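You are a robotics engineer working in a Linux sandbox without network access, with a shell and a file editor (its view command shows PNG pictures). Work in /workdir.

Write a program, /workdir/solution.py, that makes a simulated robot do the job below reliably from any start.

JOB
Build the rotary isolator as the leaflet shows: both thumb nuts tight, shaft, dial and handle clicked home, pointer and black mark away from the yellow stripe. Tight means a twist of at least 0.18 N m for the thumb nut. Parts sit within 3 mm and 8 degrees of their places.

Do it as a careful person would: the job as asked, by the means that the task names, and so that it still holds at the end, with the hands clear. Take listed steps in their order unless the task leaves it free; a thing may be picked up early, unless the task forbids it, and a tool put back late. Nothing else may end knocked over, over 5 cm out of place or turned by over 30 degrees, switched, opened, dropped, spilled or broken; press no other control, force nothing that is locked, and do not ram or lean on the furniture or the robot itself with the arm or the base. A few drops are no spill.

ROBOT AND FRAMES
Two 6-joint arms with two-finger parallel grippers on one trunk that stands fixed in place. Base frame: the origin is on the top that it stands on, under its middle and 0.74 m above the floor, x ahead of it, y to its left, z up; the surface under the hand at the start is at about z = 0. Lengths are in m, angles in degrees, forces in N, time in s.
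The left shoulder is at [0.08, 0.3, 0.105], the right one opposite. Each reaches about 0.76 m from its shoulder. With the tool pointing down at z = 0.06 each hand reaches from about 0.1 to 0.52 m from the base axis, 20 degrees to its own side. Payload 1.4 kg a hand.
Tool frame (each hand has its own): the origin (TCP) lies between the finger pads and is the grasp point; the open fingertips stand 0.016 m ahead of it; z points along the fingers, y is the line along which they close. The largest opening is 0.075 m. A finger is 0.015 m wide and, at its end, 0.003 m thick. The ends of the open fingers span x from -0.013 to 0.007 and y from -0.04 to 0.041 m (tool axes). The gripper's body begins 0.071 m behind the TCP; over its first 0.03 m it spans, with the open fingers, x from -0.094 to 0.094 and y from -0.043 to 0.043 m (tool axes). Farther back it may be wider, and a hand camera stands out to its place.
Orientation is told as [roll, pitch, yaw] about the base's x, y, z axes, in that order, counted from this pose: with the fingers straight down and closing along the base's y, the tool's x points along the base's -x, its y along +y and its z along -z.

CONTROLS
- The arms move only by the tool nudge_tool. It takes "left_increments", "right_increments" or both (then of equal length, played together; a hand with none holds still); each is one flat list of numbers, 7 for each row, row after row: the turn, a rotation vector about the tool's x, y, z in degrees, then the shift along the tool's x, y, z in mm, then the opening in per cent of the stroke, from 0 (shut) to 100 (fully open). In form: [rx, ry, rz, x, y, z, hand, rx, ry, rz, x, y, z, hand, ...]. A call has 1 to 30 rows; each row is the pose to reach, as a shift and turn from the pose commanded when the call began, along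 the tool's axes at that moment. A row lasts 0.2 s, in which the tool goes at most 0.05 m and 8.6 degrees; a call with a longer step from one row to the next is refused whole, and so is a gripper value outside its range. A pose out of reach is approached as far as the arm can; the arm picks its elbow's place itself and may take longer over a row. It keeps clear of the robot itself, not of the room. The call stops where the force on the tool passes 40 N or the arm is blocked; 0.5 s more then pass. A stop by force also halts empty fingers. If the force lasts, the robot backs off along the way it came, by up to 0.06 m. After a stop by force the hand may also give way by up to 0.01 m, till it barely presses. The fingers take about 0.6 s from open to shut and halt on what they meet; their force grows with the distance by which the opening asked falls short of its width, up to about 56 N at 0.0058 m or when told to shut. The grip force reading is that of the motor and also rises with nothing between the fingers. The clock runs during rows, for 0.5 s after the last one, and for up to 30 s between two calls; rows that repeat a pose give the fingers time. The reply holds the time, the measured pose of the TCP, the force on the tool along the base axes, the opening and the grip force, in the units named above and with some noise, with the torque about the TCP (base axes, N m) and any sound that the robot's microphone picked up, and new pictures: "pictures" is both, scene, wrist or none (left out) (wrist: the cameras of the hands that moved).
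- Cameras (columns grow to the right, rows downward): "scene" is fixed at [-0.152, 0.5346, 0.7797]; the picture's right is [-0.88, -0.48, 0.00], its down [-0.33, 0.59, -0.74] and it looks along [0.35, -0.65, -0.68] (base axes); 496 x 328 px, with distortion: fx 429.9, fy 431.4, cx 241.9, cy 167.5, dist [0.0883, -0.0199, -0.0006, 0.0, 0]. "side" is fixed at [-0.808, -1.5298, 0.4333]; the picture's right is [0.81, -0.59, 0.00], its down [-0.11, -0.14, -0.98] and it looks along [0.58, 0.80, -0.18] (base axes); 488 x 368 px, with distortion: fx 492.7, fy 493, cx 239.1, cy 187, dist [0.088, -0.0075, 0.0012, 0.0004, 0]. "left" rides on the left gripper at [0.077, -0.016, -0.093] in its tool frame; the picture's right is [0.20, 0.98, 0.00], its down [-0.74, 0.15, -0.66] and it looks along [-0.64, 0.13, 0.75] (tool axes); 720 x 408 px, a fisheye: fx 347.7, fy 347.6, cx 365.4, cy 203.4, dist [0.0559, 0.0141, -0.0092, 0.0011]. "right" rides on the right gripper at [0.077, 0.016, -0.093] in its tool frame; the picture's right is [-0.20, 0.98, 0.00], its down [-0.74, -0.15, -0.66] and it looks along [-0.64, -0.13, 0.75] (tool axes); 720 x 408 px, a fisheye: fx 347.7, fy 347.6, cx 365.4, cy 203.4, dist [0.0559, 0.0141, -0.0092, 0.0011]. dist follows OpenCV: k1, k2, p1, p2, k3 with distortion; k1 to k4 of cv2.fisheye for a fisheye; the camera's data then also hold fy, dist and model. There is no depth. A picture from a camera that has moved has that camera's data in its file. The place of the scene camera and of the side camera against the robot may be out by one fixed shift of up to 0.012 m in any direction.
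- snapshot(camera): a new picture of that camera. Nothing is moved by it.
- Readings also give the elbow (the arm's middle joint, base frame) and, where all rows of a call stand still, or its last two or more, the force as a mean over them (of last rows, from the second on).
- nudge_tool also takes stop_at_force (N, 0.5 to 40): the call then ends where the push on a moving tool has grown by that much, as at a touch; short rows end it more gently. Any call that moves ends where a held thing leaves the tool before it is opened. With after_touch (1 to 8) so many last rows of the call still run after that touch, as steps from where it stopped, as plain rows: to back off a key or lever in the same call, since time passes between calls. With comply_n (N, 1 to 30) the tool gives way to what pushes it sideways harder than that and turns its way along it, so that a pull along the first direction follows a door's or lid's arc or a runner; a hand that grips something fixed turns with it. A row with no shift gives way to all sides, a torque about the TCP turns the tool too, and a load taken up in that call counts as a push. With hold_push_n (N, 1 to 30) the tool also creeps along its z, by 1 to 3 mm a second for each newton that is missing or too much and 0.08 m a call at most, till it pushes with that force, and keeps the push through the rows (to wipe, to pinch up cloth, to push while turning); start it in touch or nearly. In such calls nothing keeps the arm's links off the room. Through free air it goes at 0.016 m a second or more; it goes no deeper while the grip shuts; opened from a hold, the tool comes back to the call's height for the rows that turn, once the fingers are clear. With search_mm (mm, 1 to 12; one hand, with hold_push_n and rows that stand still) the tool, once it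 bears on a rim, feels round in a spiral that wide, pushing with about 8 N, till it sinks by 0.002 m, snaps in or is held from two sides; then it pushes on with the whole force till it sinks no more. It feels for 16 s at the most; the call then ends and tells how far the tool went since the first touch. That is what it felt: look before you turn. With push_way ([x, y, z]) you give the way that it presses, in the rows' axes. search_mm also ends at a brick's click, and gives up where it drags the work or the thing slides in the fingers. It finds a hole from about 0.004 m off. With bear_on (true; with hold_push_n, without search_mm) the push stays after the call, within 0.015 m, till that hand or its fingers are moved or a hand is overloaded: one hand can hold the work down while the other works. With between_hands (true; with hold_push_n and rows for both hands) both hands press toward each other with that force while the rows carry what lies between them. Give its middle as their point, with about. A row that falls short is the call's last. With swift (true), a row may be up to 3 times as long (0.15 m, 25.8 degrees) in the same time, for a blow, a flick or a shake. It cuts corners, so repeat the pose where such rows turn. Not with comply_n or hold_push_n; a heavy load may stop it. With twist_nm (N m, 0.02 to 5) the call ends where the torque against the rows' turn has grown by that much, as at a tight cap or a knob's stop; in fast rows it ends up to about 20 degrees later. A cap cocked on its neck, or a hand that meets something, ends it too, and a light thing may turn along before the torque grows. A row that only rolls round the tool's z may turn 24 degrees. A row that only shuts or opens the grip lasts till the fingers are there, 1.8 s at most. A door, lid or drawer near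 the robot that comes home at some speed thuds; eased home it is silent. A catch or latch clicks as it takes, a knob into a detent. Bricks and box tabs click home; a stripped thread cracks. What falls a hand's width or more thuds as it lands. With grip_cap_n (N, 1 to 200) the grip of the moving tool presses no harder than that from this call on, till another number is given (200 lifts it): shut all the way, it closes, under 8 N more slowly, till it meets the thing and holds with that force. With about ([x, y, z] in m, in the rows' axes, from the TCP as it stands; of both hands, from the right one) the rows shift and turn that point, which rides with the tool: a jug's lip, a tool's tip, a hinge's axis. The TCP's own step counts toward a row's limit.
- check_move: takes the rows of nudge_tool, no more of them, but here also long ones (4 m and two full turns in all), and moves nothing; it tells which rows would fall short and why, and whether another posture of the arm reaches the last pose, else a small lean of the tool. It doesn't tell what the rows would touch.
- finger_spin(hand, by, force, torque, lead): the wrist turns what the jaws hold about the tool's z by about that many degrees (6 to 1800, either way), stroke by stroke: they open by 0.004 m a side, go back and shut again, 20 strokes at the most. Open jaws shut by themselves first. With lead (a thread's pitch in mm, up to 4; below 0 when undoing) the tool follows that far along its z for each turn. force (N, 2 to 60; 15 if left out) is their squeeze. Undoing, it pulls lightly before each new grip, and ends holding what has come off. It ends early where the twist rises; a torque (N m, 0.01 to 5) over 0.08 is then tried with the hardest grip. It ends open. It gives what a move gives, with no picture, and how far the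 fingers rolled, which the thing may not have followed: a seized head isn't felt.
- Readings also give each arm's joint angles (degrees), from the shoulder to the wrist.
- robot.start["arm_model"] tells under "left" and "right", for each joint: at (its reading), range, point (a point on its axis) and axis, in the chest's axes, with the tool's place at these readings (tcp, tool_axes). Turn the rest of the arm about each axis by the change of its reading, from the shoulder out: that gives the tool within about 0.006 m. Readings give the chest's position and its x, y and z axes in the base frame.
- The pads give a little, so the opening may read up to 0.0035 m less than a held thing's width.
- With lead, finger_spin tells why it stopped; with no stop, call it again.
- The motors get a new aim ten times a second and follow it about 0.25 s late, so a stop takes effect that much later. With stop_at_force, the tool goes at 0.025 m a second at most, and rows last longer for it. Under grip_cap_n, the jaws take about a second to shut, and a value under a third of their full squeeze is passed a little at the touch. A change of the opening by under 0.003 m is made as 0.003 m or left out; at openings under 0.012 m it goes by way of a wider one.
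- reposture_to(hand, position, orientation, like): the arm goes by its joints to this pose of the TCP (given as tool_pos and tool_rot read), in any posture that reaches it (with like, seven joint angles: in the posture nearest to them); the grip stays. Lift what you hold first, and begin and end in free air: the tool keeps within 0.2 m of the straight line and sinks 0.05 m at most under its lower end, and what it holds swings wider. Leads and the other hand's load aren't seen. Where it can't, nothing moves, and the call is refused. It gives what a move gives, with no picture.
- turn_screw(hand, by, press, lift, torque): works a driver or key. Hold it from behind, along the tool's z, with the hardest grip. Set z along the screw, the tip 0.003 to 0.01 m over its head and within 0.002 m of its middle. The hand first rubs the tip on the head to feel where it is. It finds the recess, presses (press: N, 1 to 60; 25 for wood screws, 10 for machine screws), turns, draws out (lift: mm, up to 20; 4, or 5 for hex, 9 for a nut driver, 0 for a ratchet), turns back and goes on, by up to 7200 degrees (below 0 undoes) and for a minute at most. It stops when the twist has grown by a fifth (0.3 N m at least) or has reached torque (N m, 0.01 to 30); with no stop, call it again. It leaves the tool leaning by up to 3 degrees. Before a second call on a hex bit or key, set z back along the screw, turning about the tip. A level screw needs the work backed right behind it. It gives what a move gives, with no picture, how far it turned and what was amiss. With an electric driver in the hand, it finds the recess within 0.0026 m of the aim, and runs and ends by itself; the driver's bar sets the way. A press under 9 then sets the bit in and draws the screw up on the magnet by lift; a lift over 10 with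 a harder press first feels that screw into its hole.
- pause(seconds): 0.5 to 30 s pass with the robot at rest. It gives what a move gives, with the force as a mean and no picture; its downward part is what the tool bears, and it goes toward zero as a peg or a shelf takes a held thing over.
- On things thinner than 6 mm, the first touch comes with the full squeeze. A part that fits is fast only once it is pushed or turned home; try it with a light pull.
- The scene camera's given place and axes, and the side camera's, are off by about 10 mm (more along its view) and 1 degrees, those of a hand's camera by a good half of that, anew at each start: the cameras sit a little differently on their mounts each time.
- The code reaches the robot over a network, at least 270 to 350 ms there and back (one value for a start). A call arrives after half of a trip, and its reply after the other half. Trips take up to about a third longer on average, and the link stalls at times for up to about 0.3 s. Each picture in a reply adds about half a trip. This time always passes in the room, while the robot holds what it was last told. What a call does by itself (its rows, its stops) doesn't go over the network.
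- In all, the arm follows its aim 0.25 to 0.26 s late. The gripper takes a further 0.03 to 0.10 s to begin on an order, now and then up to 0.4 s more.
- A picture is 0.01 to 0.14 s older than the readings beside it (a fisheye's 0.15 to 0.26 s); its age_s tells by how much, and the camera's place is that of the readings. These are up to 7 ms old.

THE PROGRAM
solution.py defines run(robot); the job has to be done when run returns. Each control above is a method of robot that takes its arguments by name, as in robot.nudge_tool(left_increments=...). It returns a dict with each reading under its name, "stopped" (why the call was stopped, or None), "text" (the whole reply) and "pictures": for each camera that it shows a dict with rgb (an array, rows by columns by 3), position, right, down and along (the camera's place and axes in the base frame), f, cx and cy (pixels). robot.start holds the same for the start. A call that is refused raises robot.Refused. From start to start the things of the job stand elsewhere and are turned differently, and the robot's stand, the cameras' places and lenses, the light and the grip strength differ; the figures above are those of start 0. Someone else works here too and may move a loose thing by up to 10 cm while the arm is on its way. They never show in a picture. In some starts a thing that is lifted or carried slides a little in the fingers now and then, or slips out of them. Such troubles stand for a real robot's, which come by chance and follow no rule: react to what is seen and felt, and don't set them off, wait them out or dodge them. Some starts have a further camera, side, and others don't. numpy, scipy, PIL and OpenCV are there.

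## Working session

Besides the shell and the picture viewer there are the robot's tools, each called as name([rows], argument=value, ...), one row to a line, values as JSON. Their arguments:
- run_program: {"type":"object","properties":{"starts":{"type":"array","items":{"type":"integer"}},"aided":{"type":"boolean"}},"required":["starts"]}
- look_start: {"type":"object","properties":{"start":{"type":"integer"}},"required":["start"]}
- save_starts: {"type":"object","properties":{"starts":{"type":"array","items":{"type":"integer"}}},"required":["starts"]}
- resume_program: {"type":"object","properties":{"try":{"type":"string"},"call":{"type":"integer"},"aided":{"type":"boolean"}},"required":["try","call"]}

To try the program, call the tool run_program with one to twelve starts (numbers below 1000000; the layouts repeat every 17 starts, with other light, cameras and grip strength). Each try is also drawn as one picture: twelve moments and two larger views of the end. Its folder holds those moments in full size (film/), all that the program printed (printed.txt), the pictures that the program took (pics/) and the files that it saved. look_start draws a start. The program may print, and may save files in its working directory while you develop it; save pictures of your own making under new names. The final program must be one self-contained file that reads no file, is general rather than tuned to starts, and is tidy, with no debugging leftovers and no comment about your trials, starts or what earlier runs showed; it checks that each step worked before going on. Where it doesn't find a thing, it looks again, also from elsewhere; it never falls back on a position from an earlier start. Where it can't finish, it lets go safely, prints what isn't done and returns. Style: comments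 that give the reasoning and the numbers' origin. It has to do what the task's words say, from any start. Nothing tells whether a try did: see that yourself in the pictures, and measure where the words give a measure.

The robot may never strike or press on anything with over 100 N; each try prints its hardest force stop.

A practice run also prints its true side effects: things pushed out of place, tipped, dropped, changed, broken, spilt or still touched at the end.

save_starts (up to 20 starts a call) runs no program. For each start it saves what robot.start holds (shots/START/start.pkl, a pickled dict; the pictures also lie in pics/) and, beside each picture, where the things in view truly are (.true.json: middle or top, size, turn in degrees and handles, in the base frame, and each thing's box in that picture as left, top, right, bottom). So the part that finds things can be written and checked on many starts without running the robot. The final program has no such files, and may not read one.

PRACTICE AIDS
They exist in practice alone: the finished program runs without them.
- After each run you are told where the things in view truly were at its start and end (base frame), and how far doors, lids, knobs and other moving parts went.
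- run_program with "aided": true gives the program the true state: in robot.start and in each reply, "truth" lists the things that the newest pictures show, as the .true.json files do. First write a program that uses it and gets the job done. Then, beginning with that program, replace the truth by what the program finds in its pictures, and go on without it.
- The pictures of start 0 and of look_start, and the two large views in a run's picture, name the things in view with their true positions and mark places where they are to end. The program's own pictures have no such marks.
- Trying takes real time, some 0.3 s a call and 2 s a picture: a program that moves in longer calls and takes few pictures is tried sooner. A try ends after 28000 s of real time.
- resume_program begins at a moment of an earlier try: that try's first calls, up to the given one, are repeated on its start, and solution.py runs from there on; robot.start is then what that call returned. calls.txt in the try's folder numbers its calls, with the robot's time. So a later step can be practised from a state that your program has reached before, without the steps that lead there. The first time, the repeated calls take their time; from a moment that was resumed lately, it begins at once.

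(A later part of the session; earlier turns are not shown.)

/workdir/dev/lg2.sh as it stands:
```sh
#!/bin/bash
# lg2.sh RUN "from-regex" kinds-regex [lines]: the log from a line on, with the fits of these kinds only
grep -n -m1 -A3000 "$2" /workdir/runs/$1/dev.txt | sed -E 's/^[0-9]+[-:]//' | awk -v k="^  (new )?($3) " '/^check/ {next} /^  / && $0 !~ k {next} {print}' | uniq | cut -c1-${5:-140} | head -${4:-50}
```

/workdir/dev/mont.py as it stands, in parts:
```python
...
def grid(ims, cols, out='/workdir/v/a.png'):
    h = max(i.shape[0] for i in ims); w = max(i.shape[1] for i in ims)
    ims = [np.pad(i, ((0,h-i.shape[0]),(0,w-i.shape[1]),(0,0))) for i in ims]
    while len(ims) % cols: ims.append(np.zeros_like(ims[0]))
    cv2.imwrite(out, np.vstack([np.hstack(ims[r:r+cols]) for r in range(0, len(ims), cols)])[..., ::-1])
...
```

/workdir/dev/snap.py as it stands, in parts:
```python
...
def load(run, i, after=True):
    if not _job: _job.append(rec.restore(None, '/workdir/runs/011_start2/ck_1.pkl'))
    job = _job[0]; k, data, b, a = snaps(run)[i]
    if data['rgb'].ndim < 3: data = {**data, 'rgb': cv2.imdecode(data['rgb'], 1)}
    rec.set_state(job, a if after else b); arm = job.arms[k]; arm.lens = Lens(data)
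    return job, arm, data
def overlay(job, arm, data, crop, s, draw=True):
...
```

run_program(starts=[46,32,48,58,59,60,61,62,63,64,69,70])

```text
start 46: the program ran to its end; ended at 1490 s after 700 calls; force stops 0; side effects: none; picture: runs/039_start46/film.png
truly, at the start (base frame, m): contact deck middle [0.07, -0.095, 0.008], turned 14.0 degrees; contact bridge middle [0.197, -0.093, 0.005], turned -117.0 degrees; switch cam middle [0.295, -0.298, 0.006], turned 155.0 degrees; contact deck middle [0.138, 0.1, 0.008], turned -61.0 degrees; contact bridge middle [0.37, -0.497, 0.005], turned -109.0 degrees; switch cam middle [0.301, -0.059, 0.006], turned 126.0 degrees; contact deck middle [0.002, 0.137, 0.008], turned -129.0 degrees; contact bridge middle [0.225, -0.366, 0.005], turned -58.0 degrees; switch cam middle [0.181, -0.323, 0.006], turned 164.0 degrees; end plate middle [0.412, -0.103, 0.007], turned 125.0 degrees; square shaft middle [0.176, -0.184, 0.047], turned -24.0 degrees; thumb nut middle [0.603, -0.295, 0.007], turned -59.0 degrees; thumb nut middle [0.379, -0.325, 0.007], turned -25.0 degrees; dial plate middle [0.444, -0.243, 0.012], turned -31.0 degrees; switch handle middle [0.586, -0.434, 0.015], turned 13.0 degrees; isolator base middle [0.315, -0.18, 0.042], turned -45.0 degrees
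truly, at the end (base frame, m): contact deck middle [0.323, -0.175, 0.024], turned -54.0 degrees; contact bridge middle [0.307, -0.187, 0.025], turned -54.0 degrees; switch cam middle [0.323, -0.176, 0.025], turned 126.0 degrees; contact deck middle [0.323, -0.176, 0.04], turned -54.0 degrees; contact bridge middle [0.308, -0.188, 0.057], turned -54.0 degrees; switch cam middle [0.323, -0.176, 0.041], turned 126.0 degrees; contact deck middle [0.324, -0.176, 0.056], turned -54.0 degrees; contact bridge middle [0.306, -0.188, 0.041], turned -54.0 degrees; switch cam middle [0.323, -0.176, 0.057], turned 126.0 degrees; end plate middle [0.323, -0.175, 0.07], turned 126.0 degrees; square shaft middle [0.323, -0.176, 0.057], turned -54.0 degrees; thumb nut middle [0.345, -0.207, 0.076], turned -159.0 degrees; thumb nut middle [0.301, -0.145, 0.076], turned 24.0 degrees; dial plate middle [0.323, -0.176, 0.083], turned -54.0 degrees; switch handle middle [0.323, -0.176, 0.109], turned -54.0 degrees; isolator base middle [0.323, -0.176, 0.042], turned -54.0 degrees
brown deck: the brown deck can't be made out in the fingers
brown deck: the brown deck can't be made out in the fingers
brown deck: the brown deck can't be made out in the fingers
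dial: the dial does not click home
dial: the dial does not click home
done 15 cpu 120 wall 3404 MB 275

start 32: the program ran to its end; ended at 1795 s after 824 calls; force stops 0; side effects: none; picture: runs/039_start32/film.png
truly, at the start (base frame, m): contact deck middle [0.46, 0.237, 0.008], turned -14.0 degrees; contact bridge middle [0.199, -0.142, 0.005], turned 37.0 degrees; switch cam middle [0.421, -0.126, 0.006], turned 31.0 degrees; contact deck middle [0.377, 0.386, 0.008], turned 159.0 degrees; contact bridge middle [0.301, -0.388, 0.005], turned 131.0 degrees; switch cam middle [0.251, 0.085, 0.006], turned 123.0 degrees; contact deck middle [0.152, -0.056, 0.008], turned -85.0 degrees; contact bridge middle [0.127, -0.358, 0.005], turned 66.0 degrees; switch cam middle [0.111, -0.175, 0.006], turned -113.0 degrees; end plate middle [0.145, 0.161, 0.007], turned 90.0 degrees; square shaft middle [0.374, -0.016, 0.047], turned -86.0 degrees; thumb nut middle [0.246, -0.228, 0.007], turned 165.0 degrees; thumb nut middle [0.265, -0.171, 0.007], turned -143.0 degrees; dial plate middle [0.358, -0.255, 0.012], turned 10.0 degrees; switch handle middle [0.211, -0.379, 0.015], turned 40.0 degrees; leaflet middle [0.562, -0.101, 0.133], turned -91.0 degrees
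truly, at the end (base frame, m): contact deck middle [0.282, -0.037, 0.024], turned -101.0 degrees; contact bridge middle [0.261, -0.034, 0.025], turned -102.0 degrees; switch cam middle [0.282, -0.038, 0.041], turned -102.0 degrees; contact deck middle [0.282, -0.038, 0.04], turned -101.0 degrees; contact bridge middle [0.262, -0.033, 0.041], turned 78.0 degrees; switch cam middle [0.282, -0.038, 0.025], turned 80.0 degrees; contact deck middle [0.282, -0.037, 0.056], turned -101.0 degrees; contact bridge middle [0.262, -0.033, 0.057], turned 79.0 degrees; switch cam middle [0.282, -0.038, 0.057], turned -102.0 degrees; end plate middle [0.281, -0.038, 0.07], turned 78.0 degrees; square shaft middle [0.282, -0.038, 0.057], turned -102.0 degrees; thumb nut middle [0.274, -0.075, 0.076], turned 165.0 degrees; thumb nut middle [0.289, -0.001, 0.076], turned -11.0 degrees; dial plate middle [0.282, -0.038, 0.083], turned -101.0 degrees; switch handle middle [0.282, -0.038, 0.109], turned -100.0 degrees; leaflet middle [0.562, -0.101, 0.133], turned -91.0 degrees
cam: the cam can't be taken from this side
cam: the cam can't be taken from this side
cam: the cam can't be taken from this side
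bridge: the bridge can't be made out in the fingers
handle: the handle does not click home
handle: the handle does not click home
done 15 cpu 160 wall 3954 MB 265

start 48: the program ran to its end; ended at 2251 s after 1039 calls; force stops 0; side effects: none; picture: runs/039_start48/film.png
truly, at the start (base frame, m): contact deck middle [0.122, 0.148, 0.008], turned -103.0 degrees; contact bridge middle [0.3, -0.46, 0.005], turned -68.0 degrees; switch cam middle [0.169, -0.543, 0.006], turned -92.0 degrees; contact deck middle [0.264, 0.05, 0.008], turned 44.0 degrees; contact bridge middle [0.184, -0.181, 0.005], turned 85.0 degrees; switch cam middle [0.156, -0.11, 0.006], turned -178.0 degrees; contact deck middle [0.418, 0.167, 0.008], turned 17.0 degrees; contact bridge middle [0.337, -0.548, 0.005], turned 0.0 degrees; switch cam middle [0.111, -0.432, 0.006], turned -8.0 degrees; end plate middle [0.41, -0.111, 0.007], turned -104.0 degrees; square shaft middle [0.202, -0.059, 0.047], turned -79.0 degrees; thumb nut middle [0.35, -0.399, 0.007], turned 68.0 degrees; thumb nut middle [0.281, -0.602, 0.007], turned -55.0 degrees; dial plate middle [0.304, -0.285, 0.012], turned 91.0 degrees; switch handle middle [0.408, -0.221, 0.015], turned 121.0 degrees; isolator base middle [0.295, -0.15, 0.042], turned -90.0 degrees
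truly, at the end (base frame, m): contact deck middle [0.3, -0.151, 0.024], turned -92.0 degrees; contact bridge middle [0.28, -0.15, 0.025], turned -92.0 degrees; switch cam middle [0.3, -0.151, 0.057], turned -92.0 degrees; contact deck middle [0.299, -0.151, 0.04], turned -93.0 degrees; contact bridge middle [0.279, -0.15, 0.041], turned -93.0 degrees; contact deck middle [0.299, -0.151, 0.056], turned -92.0 degrees; contact bridge middle [0.279, -0.15, 0.057], turned 88.0 degrees; switch cam middle [0.3, -0.151, 0.041], turned 88.0 degrees; end plate middle [0.3, -0.152, 0.07], turned -92.0 degrees; square shaft middle [0.3, -0.152, 0.057], turned -92.0 degrees; thumb nut middle [0.301, -0.114, 0.076], turned 67.0 degrees; thumb nut middle [0.298, -0.189, 0.076], turned 79.0 degrees; dial plate middle [0.3, -0.152, 0.083], turned -92.0 degrees; switch handle middle [0.3, -0.152, 0.109], turned -92.0 degrees; isolator base middle [0.3, -0.152, 0.042], turned -92.0 degrees; leaflet middle [0.59, -0.135, 0.133], turned -82.0 degrees
bridge: the bridge does not go into its slot
bridge: the bridge does not go into its slot
bridge: the bridge does not go into its slot
black deck: the black deck sticks on its way down
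black deck: the black deck does not go on
black deck: the black deck sticks on its way down
grey deck: the fingers don't get down round the grey deck
done 15 cpu 184 wall 4684 MB 286

start 58: the program ran to its end; ended at 1545 s after 763 calls; force stops 0; side effects: none; picture: runs/039_start58/film.png
truly, at the start (base frame, m): contact deck middle [0.527, 0.104, 0.008], turned 105.0 degrees; contact bridge middle [0.211, -0.32, 0.005], turned -127.0 degrees; switch cam middle [0.188, 0.0, 0.006], turned 91.0 degrees; contact deck middle [0.388, 0.139, 0.008], turned -75.0 degrees; contact bridge middle [0.286, -0.261, 0.005], turned 107.0 degrees; switch cam middle [0.34, -0.566, 0.006], turned -112.0 degrees; contact deck middle [0.232, 0.194, 0.008], turned -117.0 degrees; contact bridge middle [0.148, -0.492, 0.005], turned 71.0 degrees; switch cam middle [0.2, -0.178, 0.006], turned -55.0 degrees; end plate middle [0.387, 0.017, 0.007], turned -49.0 degrees; square shaft middle [0.243, -0.041, 0.047], turned -63.0 degrees; thumb nut middle [0.342, -0.494, 0.007], turned -170.0 degrees; thumb nut middle [0.357, -0.403, 0.007], turned 139.0 degrees; dial plate middle [0.165, -0.082, 0.012], turned -125.0 degrees; switch handle middle [0.226, -0.42, 0.015], turned -74.0 degrees; leaflet middle [0.585, -0.227, 0.133], turned -99.0 degrees
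truly, at the end (base frame, m): contact deck middle [0.297, -0.149, 0.024], turned -92.0 degrees; contact bridge middle [0.276, -0.148, 0.025], turned -92.0 degrees; switch cam middle [0.297, -0.149, 0.041], turned 87.0 degrees; contact deck middle [0.298, -0.149, 0.04], turned -92.0 degrees; contact bridge middle [0.277, -0.148, 0.041], turned 88.0 degrees; switch cam middle [0.297, -0.149, 0.057], turned -92.0 degrees; contact deck middle [0.297, -0.149, 0.056], turned -92.0 degrees; contact bridge middle [0.277, -0.148, 0.057], turned 88.0 degrees; switch cam middle [0.297, -0.149, 0.025], turned -93.0 degrees; end plate middle [0.297, -0.149, 0.07], turned 88.0 degrees; square shaft middle [0.297, -0.149, 0.057], turned -93.0 degrees; thumb nut middle [0.296, -0.187, 0.076], turned -121.0 degrees; thumb nut middle [0.299, -0.111, 0.076], turned -67.0 degrees; dial plate middle [0.297, -0.149, 0.083], turned -92.0 degrees; switch handle middle [0.298, -0.149, 0.109], turned -92.0 degrees; leaflet middle [0.585, -0.227, 0.133], turned -99.0 degrees
bridge: the right arm finds no free way
bridge: the right arm finds no free way
bridge: the right arm finds no free way
bridge: the bridge is no longer where it was seen
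bridge: the right arm was stopped: stopped in row 6 (right hand): the held thing left the tool; the commanded pose is now the measured one
black deck: the fingers don't get down round the black deck
done 15 cpu 214 wall 3365 MB 258

start 59: the program ran to its end; ended at 988 s after 452 calls; force stops 0; side effects: none; picture: runs/039_start59/film.png
truly, at the start (base frame, m): contact deck middle [0.175, 0.112, 0.008], turned -40.0 degrees; contact bridge middle [0.136, -0.456, 0.005], turned 64.0 degrees; switch cam middle [0.232, -0.48, 0.006], turned -7.0 degrees; contact deck middle [0.344, 0.061, 0.008], turned -32.0 degrees; contact bridge middle [0.413, -0.357, 0.005], turned 131.0 degrees; switch cam middle [0.202, -0.202, 0.006], turned -48.0 degrees; contact deck middle [0.309, 0.207, 0.008], turned 92.0 degrees; contact bridge middle [0.233, -0.28, 0.005], turned 18.0 degrees; switch cam middle [0.142, -0.214, 0.006], turned 173.0 degrees; end plate middle [0.12, -0.035, 0.007], turned -138.0 degrees; square shaft middle [0.249, 0.002, 0.047], turned -93.0 degrees; thumb nut middle [0.223, -0.531, 0.007], turned 78.0 degrees; thumb nut middle [0.411, -0.121, 0.007], turned 45.0 degrees; dial plate middle [0.263, -0.343, 0.012], turned 84.0 degrees; switch handle middle [0.395, -0.432, 0.015], turned 86.0 degrees; isolator base middle [0.295, -0.15, 0.042], turned -90.0 degrees
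truly, at the end (base frame, m): contact deck middle [0.308, -0.149, 0.024], turned -89.0 degrees; contact bridge middle [0.27, -0.149, 0.013], turned 91.0 degrees; switch cam middle [0.308, -0.15, 0.058], turned 91.0 degrees; contact deck middle [0.309, -0.149, 0.04], turned -89.0 degrees; contact bridge middle [0.288, -0.15, 0.041], turned 91.0 degrees; switch cam middle [0.308, -0.15, 0.026], turned 90.0 degrees; contact deck middle [0.309, -0.15, 0.056], turned -89.0 degrees; contact bridge middle [0.287, -0.149, 0.025], turned 91.0 degrees; switch cam middle [0.308, -0.15, 0.042], turned -90.0 degrees; end plate middle [0.12, -0.035, 0.007], turned -138.0 degrees; square shaft middle [0.308, -0.15, 0.057], turned -90.0 degrees; thumb nut middle [0.223, -0.531, 0.007], turned 78.0 degrees; thumb nut middle [0.411, -0.121, 0.007], turned 45.0 degrees; dial plate middle [0.263, -0.343, 0.012], turned 84.0 degrees; switch handle middle [0.395, -0.432, 0.015], turned 86.0 degrees; isolator base middle [0.308, -0.15, 0.042], turned -89.0 degrees
bridge: the bridge is not in its seat
bridge: the bridge is no longer where it was seen
bridge: no hand can get at the bridge
bridge: no hand can get at the bridge
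bridge: no hand can get at the bridge
bridge: no hand can get at the bridge
bridge: no hand can get at the bridge
bridge: no hand can get at the bridge
bridge: no hand can get at the bridge
bridge: no hand can get at the bridge
bridge: no hand can get at the bridge
bridge: no hand can get at the bridge
bridge: no hand can get at the bridge
bridge: no hand can get at the bridge
STOP 12 tries at the bridge failed
done 9 cpu 158 wall 2022 MB 260

start 60: the program ran to its end; ended at 1544 s after 713 calls; force stops 0; side effects: none; picture: runs/039_start60/film.png
truly, at the start (base frame, m): contact deck middle [0.378, -0.006, 0.008], turned 10.0 degrees; contact bridge middle [0.399, -0.145, 0.005], turned 129.0 degrees; switch cam middle [0.411, -0.376, 0.006], turned 174.0 degrees; contact deck middle [0.17, -0.11, 0.008], turned -134.0 degrees; contact bridge middle [0.399, -0.309, 0.005], turned 66.0 degrees; switch cam middle [0.263, -0.406, 0.006], turned -73.0 degrees; contact deck middle [0.143, 0.059, 0.008], turned 89.0 degrees; contact bridge middle [0.242, -0.355, 0.005], turned -106.0 degrees; switch cam middle [0.349, -0.441, 0.006], turned -99.0 degrees; end plate middle [0.302, 0.209, 0.007], turned 140.0 degrees; square shaft middle [0.277, -0.025, 0.047], turned -114.0 degrees; thumb nut middle [0.335, -0.332, 0.007], turned -24.0 degrees; thumb nut middle [0.306, -0.554, 0.007], turned -122.0 degrees; dial plate middle [0.186, -0.422, 0.012], turned 101.0 degrees; switch handle middle [0.151, -0.281, 0.015], turned -119.0 degrees; isolator base middle [0.295, -0.15, 0.042], turned -90.0 degrees
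truly, at the end (base frame, m): contact deck middle [0.297, -0.149, 0.024], turned -92.0 degrees; contact bridge middle [0.277, -0.149, 0.025], turned -92.0 degrees; switch cam middle [0.298, -0.149, 0.025], turned 88.0 degrees; contact deck middle [0.298, -0.149, 0.04], turned -93.0 degrees; contact bridge middle [0.277, -0.148, 0.041], turned 87.0 degrees; switch cam middle [0.297, -0.149, 0.041], turned -92.0 degrees; contact deck middle [0.298, -0.148, 0.056], turned -92.0 degrees; contact bridge middle [0.278, -0.148, 0.058], turned -92.0 degrees; switch cam middle [0.297, -0.149, 0.057], turned -92.0 degrees; end plate middle [0.298, -0.149, 0.07], turned 88.0 degrees; square shaft middle [0.297, -0.149, 0.057], turned 88.0 degrees; thumb nut middle [0.299, -0.111, 0.076], turned 118.0 degrees; thumb nut middle [0.296, -0.187, 0.076], turned 120.0 degrees; dial plate middle [0.297, -0.149, 0.083], turned -92.0 degrees; switch handle middle [0.298, -0.149, 0.109], turned -92.0 degrees; isolator base middle [0.297, -0.149, 0.042], turned -92.0 degrees
done 15 cpu 147 wall 3308 MB 278

start 61: the program ran to its end; ended at 2083 s after 822 calls; force stops 0; side effects: none; picture: runs/039_start61/film.png
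truly, at the start (base frame, m): contact deck middle [0.042, 0.156, 0.008], turned 161.0 degrees; contact bridge middle [0.211, -0.403, 0.005], turned 53.0 degrees; switch cam middle [0.184, 0.013, 0.006], turned 94.0 degrees; contact deck middle [0.103, -0.097, 0.008], turned -4.0 degrees; contact bridge middle [0.025, -0.501, 0.005], turned -116.0 degrees; switch cam middle [0.397, -0.194, 0.006], turned 88.0 degrees; contact deck middle [0.317, 0.008, 0.008], turned -52.0 degrees; contact bridge middle [0.327, -0.442, 0.005], turned 144.0 degrees; switch cam middle [0.209, -0.342, 0.006], turned 98.0 degrees; end plate middle [0.373, 0.123, 0.007], turned -157.0 degrees; square shaft middle [0.326, -0.118, 0.047], turned -77.0 degrees; thumb nut middle [0.319, -0.328, 0.007], turned 153.0 degrees; dial plate middle [0.236, -0.273, 0.012], turned 74.0 degrees; switch handle middle [0.13, -0.375, 0.015], turned 80.0 degrees; leaflet middle [0.532, -0.154, 0.133], turned -93.0 degrees; isolator base middle [0.245, -0.15, 0.042], turned -90.0 degrees
truly, at the end (base frame, m): contact deck middle [0.246, -0.149, 0.024], turned -90.0 degrees; contact bridge middle [0.226, -0.149, 0.025], turned -90.0 degrees; switch cam middle [0.246, -0.15, 0.042], turned 90.0 degrees; contact deck middle [0.246, -0.149, 0.04], turned -90.0 degrees; contact bridge middle [0.226, -0.15, 0.058], turned -91.0 degrees; switch cam middle [0.246, -0.15, 0.026], turned 90.0 degrees; contact deck middle [0.246, -0.15, 0.056], turned -90.0 degrees; contact bridge middle [0.226, -0.149, 0.041], turned -90.0 degrees; switch cam middle [0.246, -0.15, 0.058], turned 90.0 degrees; end plate middle [0.373, 0.123, 0.007], turned -157.0 degrees; square shaft middle [0.246, -0.15, 0.057], turned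 -90.0 degrees; thumb nut middle [0.144, -0.229, 0.007], turned -54.0 degrees; thumb nut middle [0.319, -0.328, 0.007], turned 153.0 degrees; dial plate middle [0.236, -0.273, 0.012], turned 74.0 degrees; switch handle middle [0.13, -0.375, 0.015], turned 80.0 degrees; leaflet middle [0.532, -0.154, 0.133], turned -93.0 degrees
black deck: the black deck is no longer where it was seen
black deck: the black deck is no longer where it was seen
black deck: the black deck is no longer where it was seen
bridge: the bridge is no longer where it was seen
bridge: the bridge is not in its seat
bridge: the bridge is no longer where it was seen
bridge: the bridge is nowhere to be seen
bridge: the bridge is nowhere to be seen
bridge: the bridge is nowhere to be seen
bridge: the bridge is nowhere to be seen
bridge: the bridge is nowhere to be seen
bridge: the bridge is nowhere to be seen
bridge: the bridge is nowhere to be seen
bridge: the bridge is nowhere to be seen
bridge: the bridge is nowhere to be seen
STOP 12 tries at the bridge failed
done 9 cpu 289 wall 3608 MB 332

start 62: the program ran to its end; ended at 1626 s after 752 calls; force stops 0; side effects: none; picture: runs/039_start62/film.png
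truly, at the start (base frame, m): contact deck middle [0.159, -0.047, 0.008], turned 29.0 degrees; contact bridge middle [0.349, -0.307, 0.005], turned 81.0 degrees; switch cam middle [0.136, -0.505, 0.006], turned -77.0 degrees; contact deck middle [0.113, 0.09, 0.008], turned 167.0 degrees; contact bridge middle [0.073, -0.171, 0.005], turned -80.0 degrees; switch cam middle [0.395, -0.145, 0.006], turned -80.0 degrees; contact deck middle [0.261, 0.245, 0.008], turned 37.0 degrees; contact bridge middle [0.397, -0.227, 0.005], turned -76.0 degrees; switch cam middle [0.316, -0.02, 0.006], turned 118.0 degrees; end plate middle [0.391, 0.148, 0.007], turned -13.0 degrees; square shaft middle [0.362, -0.046, 0.047], turned -104.0 degrees; thumb nut middle [0.328, -0.509, 0.007], turned 3.0 degrees; thumb nut middle [0.385, -0.316, 0.007], turned 180.0 degrees; dial plate middle [0.182, -0.353, 0.012], turned -8.0 degrees; switch handle middle [0.256, -0.346, 0.015], turned -140.0 degrees; leaflet middle [0.561, -0.16, 0.133], turned -90.0 degrees
truly, at the end (base frame, m): contact deck middle [0.298, -0.143, 0.024], turned -93.0 degrees; contact bridge middle [0.278, -0.142, 0.041], turned 87.0 degrees; switch cam middle [0.298, -0.144, 0.057], turned -93.0 degrees; contact deck middle [0.298, -0.143, 0.04], turned -93.0 degrees; contact bridge middle [0.277, -0.142, 0.057], turned 87.0 degrees; switch cam middle [0.298, -0.143, 0.025], turned -93.0 degrees; contact deck middle [0.298, -0.143, 0.056], turned -93.0 degrees; contact bridge middle [0.277, -0.141, 0.025], turned -93.0 degrees; switch cam middle [0.298, -0.143, 0.041], turned 87.0 degrees; end plate middle [0.299, -0.144, 0.07], turned 87.0 degrees; square shaft middle [0.298, -0.143, 0.057], turned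 -93.0 degrees; thumb nut middle [0.296, -0.181, 0.076], turned -136.0 degrees; thumb nut middle [0.3, -0.105, 0.076], turned -33.0 degrees; dial plate middle [0.298, -0.143, 0.083], turned -93.0 degrees; switch handle middle [0.299, -0.143, 0.109], turned -93.0 degrees; leaflet middle [0.561, -0.16, 0.133], turned -90.0 degrees
bridge: the bridge can't be taken from this side
bridge: the bridge can't be taken from this side
bridge: the right arm was stopped: stopped in row 6 (right hand): the held thing left the tool; the commanded pose is now the measured one
dial: the dial does not click home
done 15 cpu 156 wall 3522 MB 268

start 63: the simulator could not run this start; take another

start 64: the program ran to its end; ended at 1379 s after 631 calls; force stops 0; side effects: none; picture: runs/039_start64/film.png
truly, at the start (base frame, m): contact deck middle [0.344, -0.036, 0.008], turned 107.0 degrees; contact bridge middle [0.258, -0.41, 0.005], turned -18.0 degrees; switch cam middle [0.27, -0.486, 0.006], turned 150.0 degrees; contact deck middle [0.422, 0.131, 0.008], turned 97.0 degrees; contact bridge middle [0.134, -0.344, 0.005], turned -58.0 degrees; switch cam middle [0.181, -0.273, 0.006], turned -82.0 degrees; contact deck middle [0.258, 0.111, 0.008], turned -34.0 degrees; contact bridge middle [0.264, -0.311, 0.005], turned -115.0 degrees; switch cam middle [0.249, -0.363, 0.006], turned -82.0 degrees; end plate middle [0.135, -0.179, 0.007], turned -75.0 degrees; square shaft middle [0.276, -0.088, 0.047], turned -83.0 degrees; thumb nut middle [0.319, -0.604, 0.007], turned 18.0 degrees; thumb nut middle [0.306, -0.34, 0.007], turned -89.0 degrees; dial plate middle [0.412, -0.147, 0.012], turned -94.0 degrees; switch handle middle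 [0.157, -0.538, 0.015], turned 40.0 degrees; isolator base middle [0.295, -0.2, 0.042], turned -90.0 degrees
truly, at the end (base frame, m): contact deck middle [0.295, -0.197, 0.024], turned -93.0 degrees; contact bridge middle [0.275, -0.196, 0.041], turned 87.0 degrees; switch cam middle [0.295, -0.198, 0.057], turned -93.0 degrees; contact deck middle [0.295, -0.197, 0.04], turned -93.0 degrees; contact bridge middle [0.275, -0.196, 0.057], turned 87.0 degrees; switch cam middle [0.295, -0.198, 0.025], turned 87.0 degrees; contact deck middle [0.295, -0.197, 0.056], turned -93.0 degrees; contact bridge middle [0.275, -0.196, 0.025], turned -93.0 degrees; switch cam middle [0.295, -0.198, 0.041], turned -93.0 degrees; end plate middle [0.296, -0.198, 0.07], turned -93.0 degrees; square shaft middle [0.295, -0.198, 0.057], turned -93.0 degrees; thumb nut middle [0.293, -0.236, 0.076], turned -127.0 degrees; thumb nut middle [0.297, -0.16, 0.076], turned -12.0 degrees; dial plate middle [0.295, -0.198, 0.083], turned -92.0 degrees; switch handle middle [0.296, -0.198, 0.109], turned -93.0 degrees; isolator base middle [0.295, -0.198, 0.042], turned -93.0 degrees
done 15 cpu 113 wall 3059 MB 280

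start 69: the program ran to its end; ended at 1734 s after 781 calls; force stops 0; side effects: none; picture: runs/039_start69/film.png
truly, at the start (base frame, m): contact deck middle [0.194, 0.112, 0.008], turned -102.0 degrees; contact bridge middle [0.158, -0.168, 0.005], turned -44.0 degrees; switch cam middle [0.169, -0.092, 0.006], turned -11.0 degrees; contact deck middle [-0.006, -0.199, 0.008], turned 61.0 degrees; contact bridge middle [0.349, -0.411, 0.005], turned -92.0 degrees; switch cam middle [0.358, -0.302, 0.006], turned -78.0 degrees; contact deck middle [0.075, 0.069, 0.008], turned -65.0 degrees; contact bridge middle [0.246, -0.303, 0.005], turned -87.0 degrees; switch cam middle [0.479, -0.467, 0.006], turned -140.0 degrees; end plate middle [0.23, -0.034, 0.007], turned -15.0 degrees; square shaft middle [0.185, -0.245, 0.047], turned -10.0 degrees; thumb nut middle [0.534, -0.313, 0.007], turned 93.0 degrees; thumb nut middle [0.584, -0.367, 0.007], turned -135.0 degrees; dial plate middle [0.439, -0.259, 0.012], turned -12.0 degrees; switch handle middle [0.445, -0.593, 0.015], turned -141.0 degrees; isolator base middle [0.315, -0.18, 0.042], turned -45.0 degrees
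truly, at the end (base frame, m): contact deck middle [0.34, -0.178, 0.024], turned -64.0 degrees; contact bridge middle [0.322, -0.188, 0.041], turned -64.0 degrees; switch cam middle [0.34, -0.179, 0.041], turned -65.0 degrees; contact deck middle [0.34, -0.178, 0.04], turned -64.0 degrees; contact bridge middle [0.322, -0.188, 0.058], turned -64.0 degrees; switch cam middle [0.34, -0.179, 0.025], turned -65.0 degrees; contact deck middle [0.34, -0.179, 0.056], turned -64.0 degrees; contact bridge middle [0.321, -0.187, 0.025], turned -64.0 degrees; switch cam middle [0.34, -0.179, 0.057], turned -65.0 degrees; end plate middle [0.34, -0.178, 0.07], turned 116.0 degrees; square shaft middle [0.339, -0.179, 0.057], turned -65.0 degrees; thumb nut middle [0.323, -0.145, 0.076], turned -96.0 degrees; thumb nut middle [0.356, -0.213, 0.076], turned 129.0 degrees; dial plate middle [0.339, -0.179, 0.083], turned -64.0 degrees; switch handle middle [0.34, -0.179, 0.109], turned -63.0 degrees; isolator base middle [0.339, -0.179, 0.042], turned -64.0 degrees
brown deck: the brown deck is no longer where it was seen
black deck: the black deck can't be taken from this side
black deck: the black deck can't be taken from this side
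black deck: the black deck can't be taken from this side
black deck: the black deck can't be taken from this side
nut: the fingers don't get down round the nut
done 15 cpu 150 wall 3542 MB 275

start 70: the program ran to its end; ended at 1570 s after 719 calls; force stops 0; side effects: none; picture: runs/039_start70/film.png
truly, at the start (base frame, m): contact deck middle [0.221, 0.074, 0.008], turned 133.0 degrees; contact bridge middle [0.216, -0.414, 0.005], turned 161.0 degrees; switch cam middle [0.405, -0.19, 0.006], turned -103.0 degrees; contact deck middle [0.358, -0.005, 0.008], turned -144.0 degrees; contact bridge middle [0.296, -0.477, 0.005], turned -156.0 degrees; switch cam middle [0.106, -0.2, 0.006], turned -140.0 degrees; contact deck middle [0.185, 0.213, 0.008], turned 38.0 degrees; contact bridge middle [0.253, -0.573, 0.005], turned -95.0 degrees; switch cam middle [0.145, -0.35, 0.006], turned -179.0 degrees; end plate middle [0.148, -0.105, 0.007], turned -103.0 degrees; square shaft middle [0.222, -0.043, 0.047], turned -123.0 degrees; thumb nut middle [0.164, -0.564, 0.007], turned 39.0 degrees; thumb nut middle [0.412, -0.257, 0.007], turned 59.0 degrees; dial plate middle [0.291, -0.317, 0.012], turned -157.0 degrees; switch handle middle [0.405, -0.447, 0.015], turned 124.0 degrees; isolator base middle [0.295, -0.15, 0.042], turned -90.0 degrees
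truly, at the end (base frame, m): contact deck middle [0.295, -0.15, 0.024], turned -91.0 degrees; contact bridge middle [0.274, -0.15, 0.025], turned -91.0 degrees; switch cam middle [0.295, -0.15, 0.025], turned -90.0 degrees; contact deck middle [0.295, -0.149, 0.04], turned -91.0 degrees; contact bridge middle [0.274, -0.149, 0.041], turned -90.0 degrees; switch cam middle [0.296, -0.15, 0.041], turned 90.0 degrees; contact deck middle [0.296, -0.149, 0.056], turned -91.0 degrees; contact bridge middle [0.276, -0.149, 0.057], turned -91.0 degrees; switch cam middle [0.296, -0.15, 0.057], turned -90.0 degrees; end plate middle [0.296, -0.15, 0.07], turned -91.0 degrees; square shaft middle [0.296, -0.15, 0.057], turned 90.0 degrees; thumb nut middle [0.295, -0.188, 0.076], turned -97.0 degrees; thumb nut middle [0.296, -0.112, 0.076], turned 32.0 degrees; dial plate middle [0.296, -0.15, 0.083], turned -90.0 degrees; switch handle middle [0.296, -0.15, 0.109], turned -90.0 degrees; isolator base middle [0.296, -0.15, 0.042], turned -91.0 degrees
black deck: the black deck can't be made out in the fingers
black deck: the black deck can't be made out in the fingers
black deck: the black deck can't be made out in the fingers
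done 15 cpu 139 wall 3453 MB 251
```

```bash
cd /workdir/dev; bash lg2.sh 039_start59 "^CHECKPOINT 9" "bridge" 75 | grep -v "^settle" | cut -c1-130
```

```text
CHECKPOINT 9 448
STEP  bridge 0
PIC 124 call 450
  new bridge     r m=0.87 e=0.91 b=0.91 k=0.73 n=16 r=377 1.1 [ 241. -322.    0.]
fetch  bridge
TROUBLE  no hand can get at the bridge
STEP  bridge 1
fetch  bridge
TROUBLE  no hand can get at the bridge
STEP  bridge 2
fetch  bridge
TROUBLE  no hand can get at the bridge
STEP  bridge 3
fetch  bridge
TROUBLE  no hand can get at the bridge
STEP  bridge 4
fetch  bridge
TROUBLE  no hand can get at the bridge
STEP  bridge 5
fetch  bridge
TROUBLE  no hand can get at the bridge
STEP  bridge 6
fetch  bridge
TROUBLE  no hand can get at the bridge
STEP  bridge 7
fetch  bridge
TROUBLE  no hand can get at the bridge
STEP  bridge 8
fetch  bridge
TROUBLE  no hand can get at the bridge
STEP  bridge 9
fetch  bridge
TROUBLE  no hand can get at the bridge
STEP  bridge 10
fetch  bridge
TROUBLE  no hand can get at the bridge
STEP  bridge 11
fetch  bridge
TROUBLE  no hand can get at the bridge
```

```bash
cd /workdir/dev; bash lg2.sh 039_start61 "^CHECKPOINT 9" "bridge" 130 | grep -v "^settle" | cut -c1-130 | tail -75
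```

```text
move  bridge left (13, 0, 42, 0, 0, -15) 14.95 [241.  -4.] 134.49
PIC 116 call 418
  bridge         l m=0.59 e=0.59 b=0.86 k=0.20 n=71 r=175 8.38 0.49
  bridge         l m=0.37 e=0.52 b=0.25 k=0.20 n=63 r=174 11.7 0.43
TROUBLE  the bridge is no longer where it was seen
STEP  bridge 3
PIC 117 call 423
  new bridge     r m=0.47 e=0.42 b=0.28 k=0.90 n=146 r=423 0.0 [ 211. -679.    0.]
  new bridge     r m=0.49 e=0.43 b=0.29 k=0.95 n=88 r=461 0.0 [  82. -676.    0.]
PIC 118 call 425
  new bridge     r m=0.50 e=0.57 b=0.22 k=0.75 n=140 r=456 0.0 [  91. -217.    0.]
  new bridge     r m=0.46 e=0.48 b=0.20 k=0.78 n=118 r=473 0.0 [  58. -217.    0.]
PIC 119 call 427
  new bridge     r m=0.42 e=0.44 b=0.16 k=0.74 n=146 r=476 0.0 [  94. -223.    0.]
  new bridge     r m=0.41 e=0.32 b=0.17 k=0.99 n=146 r=405 0.0 [ 715. -526.    0.]
PIC 120 call 429
  new bridge     r m=0.40 e=0.33 b=0.22 k=0.85 n=146 r=323 0.0 [  94. -223.    0.]
  new bridge     r m=0.53 e=0.60 b=0.21 k=0.80 n=140 r=328 0.0 [  70. -211.    0.]
PIC 121 call 431
  new bridge     r m=0.39 e=0.49 b=0.46 k=0.07 n=146 r=435 0.0 [265. 431.   0.]
  new bridge     r m=0.42 e=0.51 b=0.53 k=0.06 n=146 r=443 0.45 [352. 431.   0.]
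  new bridge     r m=0.53 e=0.55 b=0.26 k=0.89 n=60 r=487 0.0 [-92. 128.   0.]
  new bridge     r m=0.38 e=0.50 b=0.39 k=0.05 n=146 r=438 0.0 [322. 431.   0.]
  new bridge     r m=0.40 e=0.42 b=0.20 k=0.66 n=102 r=380 0.0 [ 64. 224.   0.]
PIC 122 call 434
  new bridge     r m=0.52 e=0.52 b=0.27 k=0.91 n=85 r=518 0.0 [ 157. -676.    0.]
  new bridge     r m=0.37 e=0.25 b=0.23 k=0.87 n=59 r=335 0.0 [  88. -373.    0.]
PIC 123 call 436
  new bridge     r m=0.52 e=0.50 b=0.25 k=0.96 n=124 r=523 0.0 [ -92. -301.    0.]
PIC 124 call 438
  new bridge     r m=0.37 e=0.37 b=0.16 k=0.68 n=108 r=375 0.0 [  70. -385.    0.]
PIC 125 call 440
  new bridge     r m=0.43 e=0.51 b=0.53 k=0.06 n=146 r=446 0.47 [310. 434.   0.]
  new bridge     r m=0.40 e=0.50 b=0.45 k=0.06 n=146 r=435 0.0 [223. 431.   0.]
  new bridge     r m=0.38 e=0.46 b=0.46 k=0.05 n=111 r=441 0.0 [145. 431.   0.]
  new bridge     r m=0.38 e=0.46 b=0.44 k=0.07 n=146 r=440 0.0 [280. 431.   0.]
PIC 126 call 442
  new bridge     r m=0.00 e=0.00 b=0.00 k=0.00  0.0 [ 271. -262.    0.]
PIC 127 call 444
  new bridge     r m=0.45 e=0.45 b=0.21 k=0.83 n=102 r=364 0.0 [  76. -385.    0.]
  new bridge     r m=0.38 e=0.27 b=0.15 k=0.99 n=103 r=465 0.0 [ 709. -412.    0.]
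  new bridge     r m=0.40 e=0.29 b=0.21 k=0.98 n=102 r=479 0.0 [ 712. -487.    0.]
  new bridge     r m=0.42 e=0.34 b=0.20 k=0.98 n=136 r=497 0.0 [ 712. -541.    0.]
  new bridge     r m=0.39 e=0.59 b=0.20 k=0.16 n=49 r=473 0.0 [ 712. -451.    0.]
PIC 128 call 446
  new bridge     r m=0.43 e=0.34 b=0.26 k=0.93 n=132 r=310 0.0 [ -95. -589.    0.]
  new bridge     r m=0.52 e=0.42 b=0.44 k=0.92 n=146 r=461 0.0 [ -92. -229.    0.]
  new bridge     r m=0.46 e=0.36 b=0.28 k=0.96 n=82 r=320 0.0 [ -62. -682.    0.]
PIC 129 call 450
PIC 130 call 452
  new bridge     l m=0.55 e=0.52 b=0.38 k=0.90 n=69 r=451 0.0 [-50. 434.   0.]
  new bridge     l m=0.40 e=0.38 b=0.18 k=0.81 n=139 r=340 0.0 [ 94. 380.   0.]
  new bridge     l m=0.38 e=0.31 b=0.21 k=0.79 n=120 r=337 0.0 [ 97. 338.   0.]
PIC 131 call 454
  new bridge     l m=0.58 e=0.55 b=0.38 k=0.97 n=119 r=436 0.0 [-104.  287.    0.]
  new bridge     l m=0.41 e=0.39 b=0.19 k=0.80 n=116 r=412 0.0 [  49. -226.    0.]
  new bridge     l m=0.44 e=0.50 b=0.14 k=0.77 n=142 r=396 0.0 [  64. -205.    0.]
  new bridge     l m=0.37 e=0.39 b=0.11 k=0.71 n=99 r=341 0.0 [ 61. 221.   0.]
  new bridge     l m=0.40 e=0.42 b=0.20 k=0.67 n=83 r=437 0.0 [  46. -253.    0.]
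PIC 132 call 456
  new bridge     l m=0.42 e=0.42 b=0.16 k=0.80 n=118 r=400 0.0 [  49. -226.    0.]
  new bridge     l m=0.41 e=0.41 b=0.18 k=0.75 n=111 r=397 0.0 [  94. -226.    0.]
  new bridge     l m=0.33 e=0.23 b=0.20 k=0.76 n=47 r=299 0.0 [ 73. 218.   0.]
  new bridge     l m=0.41 e=0.44 b=0.21 k=0.67 n=109 r=304 0.0 [ 88. 239.   0.]
  new bridge     l m=0.37 e=0.37 b=0.19 k=0.65 n=84 r=430 0.0 [  43. -250.    0.]
PIC 133 call 461
  new bridge     r m=0.44 e=0.41 b=0.17 k=0.90 n=132 r=408 0.0 [  97. -217.    0.]
  new bridge     r m=0.46 e=0.50 b=0.20 k=0.78 n=80 r=422 0.0 [ 103. -253.    0.]
PIC 134 call 463
  new bridge     r m=0.41 e=0.42 b=0.16 k=0.74 n=146 r=384 0.0 [  97. -229.    0.]
  new bridge     r m=0.36 e=0.40 b=0.17 k=0.56 n=102 r=415 0.0 [  52. -220.    0.]
PIC 135 call 465
  new bridge     r m=0.38 e=0.40 b=0.17 k=0.64 n=102 r=358 0.0 [  79. -214.    0.]
PIC 136 call 468
  new bridge     r m=0.37 e=0.37 b=0.18 k=0.63 n=99 r=501 0.0 [ 43. 224.   0.]
```

```bash
cd /workdir/dev; grep -nE "^(STEP|TROUBLE|CHECKPOINT|fitted|slot|move|CALL)" ../runs/039_start59/dev.txt | cut -c1-140 | sed -n 8,45p; echo; grep -nE "^(STEP|TROUBLE|CHECKPOINT|fitted|slot|move|CALL)" ../runs/039_start61/dev.txt | cut -c1-140 | sed -n 8,58p
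```

```text
408:fitted  True [-0.44 -0.2   0.63 -0.63 -0.39  0.42] []
409:CHECKPOINT 2 99
410:STEP  cam 0
522:fitted  True [-0.1  -0.42  0.29 -0.23  0.19 -0.51] []
523:CHECKPOINT 3 134
524:STEP  bridge 0
597:slot  [ 0.54 -1.41  2.95 -0.29 -0.19  0.25]
633:slot  [ 0.86 -2.74  2.88 -0.28 -0.02  0.05]
671:slot  [ 0.1   1.52 -0.1  -0.03  0.06  0.2 ]
693:fitted  True [ 0.1   0.83 -0.55 -0.18  0.15 -0.66] []
694:CHECKPOINT 4 177
695:STEP  black deck 0
788:fitted  True [ 0.08  0.26 -0.52 -0.21  0.51 -0.24] []
789:CHECKPOINT 5 213
790:STEP  cam 0
875:fitted  True [ 0.27 -0.03  1.18 -0.12 -0.16 -0.83] []
876:CHECKPOINT 6 242
877:STEP  bridge 0
951:slot  [-0.87  1.88  1.26 -0.17  0.28 -0.02]
970:fitted  True [-0.53 -1.33  3.47  0.39 -0.02 -0.17] []
971:TROUBLE  the bridge is not in its seat
972:STEP  bridge 1
974:move  bridge right (-13, 180, 25, 0, 0, 15) 13.4 [ 184. -112.] 11.58
985:TROUBLE  the bridge is no longer where it was seen
986:STEP  bridge 2
1207:slot  [-0.49 11.04  2.06  2.27  0.21  0.33]
1233:slot  [ 0.29  9.07  5.29  2.36 -0.31 -0.32]
1264:slot  [ 0.09  9.33  4.17  2.56 -0.62  0.4 ]
1295:slot  [-0.25  8.55  0.33  1.25 -0.53 -0.06]
1314:fitted  True [ 0.02  0.17 -0.25 -0.74 -0.4   0.49] []
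1315:CHECKPOINT 7 359
1316:STEP  grey deck 0
1318:move  grey deck left (-37, 0, 0, 0, 0, 0) 2.01 [292.  74.] 133.57
1452:fitted  True [ 0.94 -0.38  0.6   0.36  0.82 -0.37] []
1453:CHECKPOINT 8 414
1454:STEP  cam 0
1545:fitted  True [ 0.39 -0.42  0.68  0.47 -0.05  0.73] []
1546:CHECKPOINT 9 448

483:fitted  True [ 1.07 -0.48  2.25  1.3  -0.24 -0.53] []
484:CHECKPOINT 2 106
485:STEP  cam 0
579:fitted  True [ 0.19  0.38  0.69 -0.37  0.16  0.56] []
580:CHECKPOINT 3 136
581:STEP  bridge 0
660:slot  [-0.64  0.1   6.49 -2.93 -0.18 -0.11]
679:CALL 168 357.3 stopped in row 5 (right hand): the force on the tool changed by as much as was asked; the commanded pose now lies on the 
692:slot  [-0.23  0.46  7.47  0.52 -0.49  0.13]
727:slot  [-1.08  3.51 -0.94 17.62 -0.13 -0.01]
752:fitted  True [-0.63 -0.04 -0.88  0.15 -0.54 -0.2 ] []
753:CHECKPOINT 4 181
754:STEP  black deck 0
764:TROUBLE  the black deck is no longer where it was seen
765:STEP  black deck 1
788:TROUBLE  the black deck is no longer where it was seen
789:STEP  black deck 2
807:TROUBLE  the black deck is no longer where it was seen
808:STEP  black deck 3
918:fitted  True [ 0.17  0.37 -0.41 -0.13  0.56 -0.28] []
919:CHECKPOINT 5 246
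920:STEP  cam 0
1024:fitted  True [ 0.12  0.37  0.71 -0.24  0.32  0.91] []
1025:CHECKPOINT 6 273
1026:STEP  bridge 0
1100:slot  [-0.93  1.85  0.84  0.33  0.21  0.1 ]
1126:fitted  True [-0.46  0.01 -0.3   0.53 -0.01 -0.09] []
1127:CHECKPOINT 7 297
1128:STEP  grey deck 0
1213:fitted  True [ 0.55 -0.31  0.98  0.88 -0.12 -0.79] []
1214:CHECKPOINT 8 336
1215:STEP  cam 0
1217:move  cam right (0.0, 0, 0, 0, 0, 0) 3.37 [ 256. -385.] 125.88
1360:fitted  True [-0.5   0.47  0.42 -0.47  0.13  0.49] []
1361:CHECKPOINT 9 383
1362:STEP  bridge 0
1370:TROUBLE  the bridge is no longer where it was seen
1371:STEP  bridge 1
1442:slot  [-1.03  2.69 -0.32  0.29  0.19  0.08]
1466:fitted  True [-0.39 -1.38  3.24  0.31 -0.57 -1.17] []
1467:TROUBLE  the bridge is not in its seat
1468:STEP  bridge 2
1470:move  bridge left (13, 0, 42, 0, 0, -15) 14.95 [241.  -4.] 134.49
1483:TROUBLE  the bridge is no longer where it was seen
1484:STEP  bridge 3
1762:TROUBLE  the bridge is nowhere to be seen
1763:STEP  bridge 4
1901:TROUBLE  the bridge is nowhere to be seen
1902:STEP  bridge 5
2033:TROUBLE  the bridge is nowhere to be seen
2034:STEP  bridge 6
```

```bash
cd /workdir/dev; sed -n 915,985p ../runs/039_start59/dev.txt | grep -vE "^  (cam|shaft|nut|dial|handle|end plate|grey deck|brown deck) |^check" | cut -c1-120; sed -n 1425,1483p ../runs/039_start61/dev.txt | grep -vE "^  (cam|shaft|nut|dial|handle|end plate|black deck|brown deck) |^check" | cut -c1-120
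```

```text
held  [  -2.32   -0.54   21.65 -125.36 -124.16    6.39]
settle  1.82 [-1.72 -0.1  -1.83  0.08  0.01 -0.29]
settle  0.39 [ 0.11 -0.24 -0.37  0.04  0.09  0.21]
PIC 69 call 259
  bridge         r m=0.87 e=0.81 b=0.92 k=0.95 n=93 r=146 1.04 0.64
  base           r m=0.78 e=0.64 b=0.95 k=0.85 n=129 r=197 1.12 0.45
  black deck     r m=0.72 e=0.65 b=0.80 k=0.76 n=261 r=172 10.12 0.54
held  [  -2.02   -0.57   21.18 -125.4  -124.22    6.29]
settle  1.24 [-0.11 -0.83 -2.19 -0.   -0.17  0.39]
settle  0.79 [-0.49  0.25  0.1  -0.2  -0.37  0.28]
settle  2.05 [ 1.86  0.22 -1.62 -0.2  -0.37  0.28]
settle  1.16 [ 1.04 -0.41  0.2  -0.23  0.05  0.2 ]
settle  1.17 [ 0.95 -0.42 -0.79 -0.23  0.05  0.2 ]
settle  0.71 [ 0.08  0.67 -0.25 -0.05  0.05 -0.  ]
settle  0.8 [ 0.02  0.67 -0.94 -0.05  0.05 -0.  ]
settle  0.72 [-0.54  0.29  0.52 -0.04 -0.05  0.09]
settle  0.7 [-0.57  0.29  0.22 -0.04 -0.05  0.09]
settle  0.68 [-0.45 -0.49  0.4  -0.06  0.06 -0.  ]
sink  [-1.97 -0.59  1.42] [ 1.3 -0.4  8.5] None
held  [  -2.02   -0.57   21.18 -125.4  -124.22    6.29]
PIC 70 call 266
  bridge         r m=0.87 e=0.82 b=0.91 k=0.95 n=93 r=146 2.62 0.64
  base           r m=0.78 e=0.64 b=0.95 k=0.85 n=127 r=189 1.09 0.45
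  black deck     r m=0.74 e=0.67 b=0.77 k=0.86 n=196 r=166 6.78 0.41
held  [  -2.01   -0.59   21.04 -125.57 -124.49    5.82]
slot  [-0.87  1.88  1.26 -0.17  0.28 -0.02]
PIC 71 call 268
  base           r m=0.78 e=0.63 b=0.93 k=0.90 n=129 r=206 1.23 0.45
  black deck     r m=0.70 e=0.58 b=0.83 k=0.81 n=298 r=180 5.82 0.62
  bridge         r m=0.51 e=0.41 b=0.84 k=0.26 n=136 r=163 20.54 0.93
PIC 72 call 270
  base           r m=0.79 e=0.64 b=0.91 k=0.97 n=152 r=239 6.32 0.53
  black deck     r m=0.73 e=0.58 b=0.86 k=0.91 n=361 r=211 6.87 0.75
  bridge         r m=0.52 e=0.42 b=0.85 k=0.28 n=146 r=195 4.11 1.0
fitted  True [-0.53 -1.33  3.47  0.39 -0.02 -0.17] []
TROUBLE  the bridge is not in its seat
STEP  bridge 1
fetch  bridge
move  bridge right (-13, 180, 25, 0, 0, 15) 13.4 [ 184. -112.] 11.58
PIC 73 call 273
  base           r m=0.80 e=0.68 b=0.93 k=0.91 n=137 r=211 2.28 0.44
  black deck     r m=0.75 e=0.63 b=0.93 k=0.75 n=250 r=192 6.19 0.57
  bridge         r m=0.49 e=0.46 b=0.79 k=0.14 n=103 r=180 4.84 0.71
  bridge         r m=0.50 e=0.47 b=0.78 k=0.14 n=102 r=179 2.15 0.7
TROUBLE  the bridge is no longer where it was seen
settle  0.8 [-0.17  0.7  -0.53 -0.09 -0.1   0.07]
settle  0.84 [-0.2   0.7  -0.83 -0.09 -0.1   0.07]
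settle  0.41 [-0.38 -0.11 -0.27  0.01 -0.01  0.07]
sink  [-1.68 -1.5   0.21] [0.1 1.2 3. ] None
held  [  -1.39   -0.56   23.41 -124.84 -123.18    8.14]
PIC 113 call 409
  bridge         r m=0.85 e=0.78 b=0.92 k=0.91 n=95 r=143 0.78 0.72
  base           r m=0.77 e=0.63 b=0.93 k=0.88 n=143 r=198 1.66 0.51
  grey deck      r m=0.78 e=0.82 b=0.80 k=0.68 n=162 r=162 3.73 0.34
held  [  -1.33   -0.59   23.29 -124.79 -123.35    8.04]
slot  [-1.03  2.69 -0.32  0.29  0.19  0.08]
PIC 114 call 411
  base           r m=0.80 e=0.66 b=0.93 k=0.94 n=146 r=213 3.18 0.52
  grey deck      r m=0.75 e=0.67 b=0.78 k=0.89 n=285 r=176 3.38 0.6
  bridge         r m=0.58 e=0.46 b=0.85 k=0.47 n=132 r=159 19.36 1.0
PIC 115 call 413
  base           r m=0.78 e=0.63 b=0.91 k=0.96 n=159 r=234 1.99 0.56
  grey deck      r m=0.77 e=0.68 b=0.85 k=0.88 n=345 r=194 2.31 0.72
  bridge         r m=0.54 e=0.43 b=0.88 k=0.30 n=132 r=178 2.73 1.0
fitted  True [-0.39 -1.38  3.24  0.31 -0.57 -1.17] []
TROUBLE  the bridge is not in its seat
STEP  bridge 2
fetch  bridge
move  bridge left (13, 0, 42, 0, 0, -15) 14.95 [241.  -4.] 134.49
PIC 116 call 418
  base           l m=0.73 e=0.58 b=0.91 k=0.81 n=135 r=204 4.5 0.44
  grey deck      l m=0.61 e=0.66 b=0.62 k=0.49 n=258 r=184 4.3 0.69
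  bridge         l m=0.59 e=0.59 b=0.86 k=0.20 n=71 r=175 8.38 0.49
  bridge         l m=0.37 e=0.52 b=0.25 k=0.20 n=63 r=174 11.7 0.43
TROUBLE  the bridge is no longer where it was seen
```

```bash
cd /workdir/dev; python - <<'E'
import snap, mont
ims=[]
for run,ii in (('039_start59',(70,71,72)),('039_start61',(113,114,115))):
    for i in ii:
        for draw in (False,True): ims.append(snap.overlay(*snap.load(run,i),(280,90,440,290) if 0 else (290,60,450,260),3,draw)[::1])
mont.grid([ims[i] for i in (0,2,4,1,3,5)],3)
import shutil; shutil.copy('/workdir/v/a.png','/workdir/v/b.png')
mont.grid([ims[i] for i in (6,8,10,7,9,11)],3)
E
```

```text
(no output)
```

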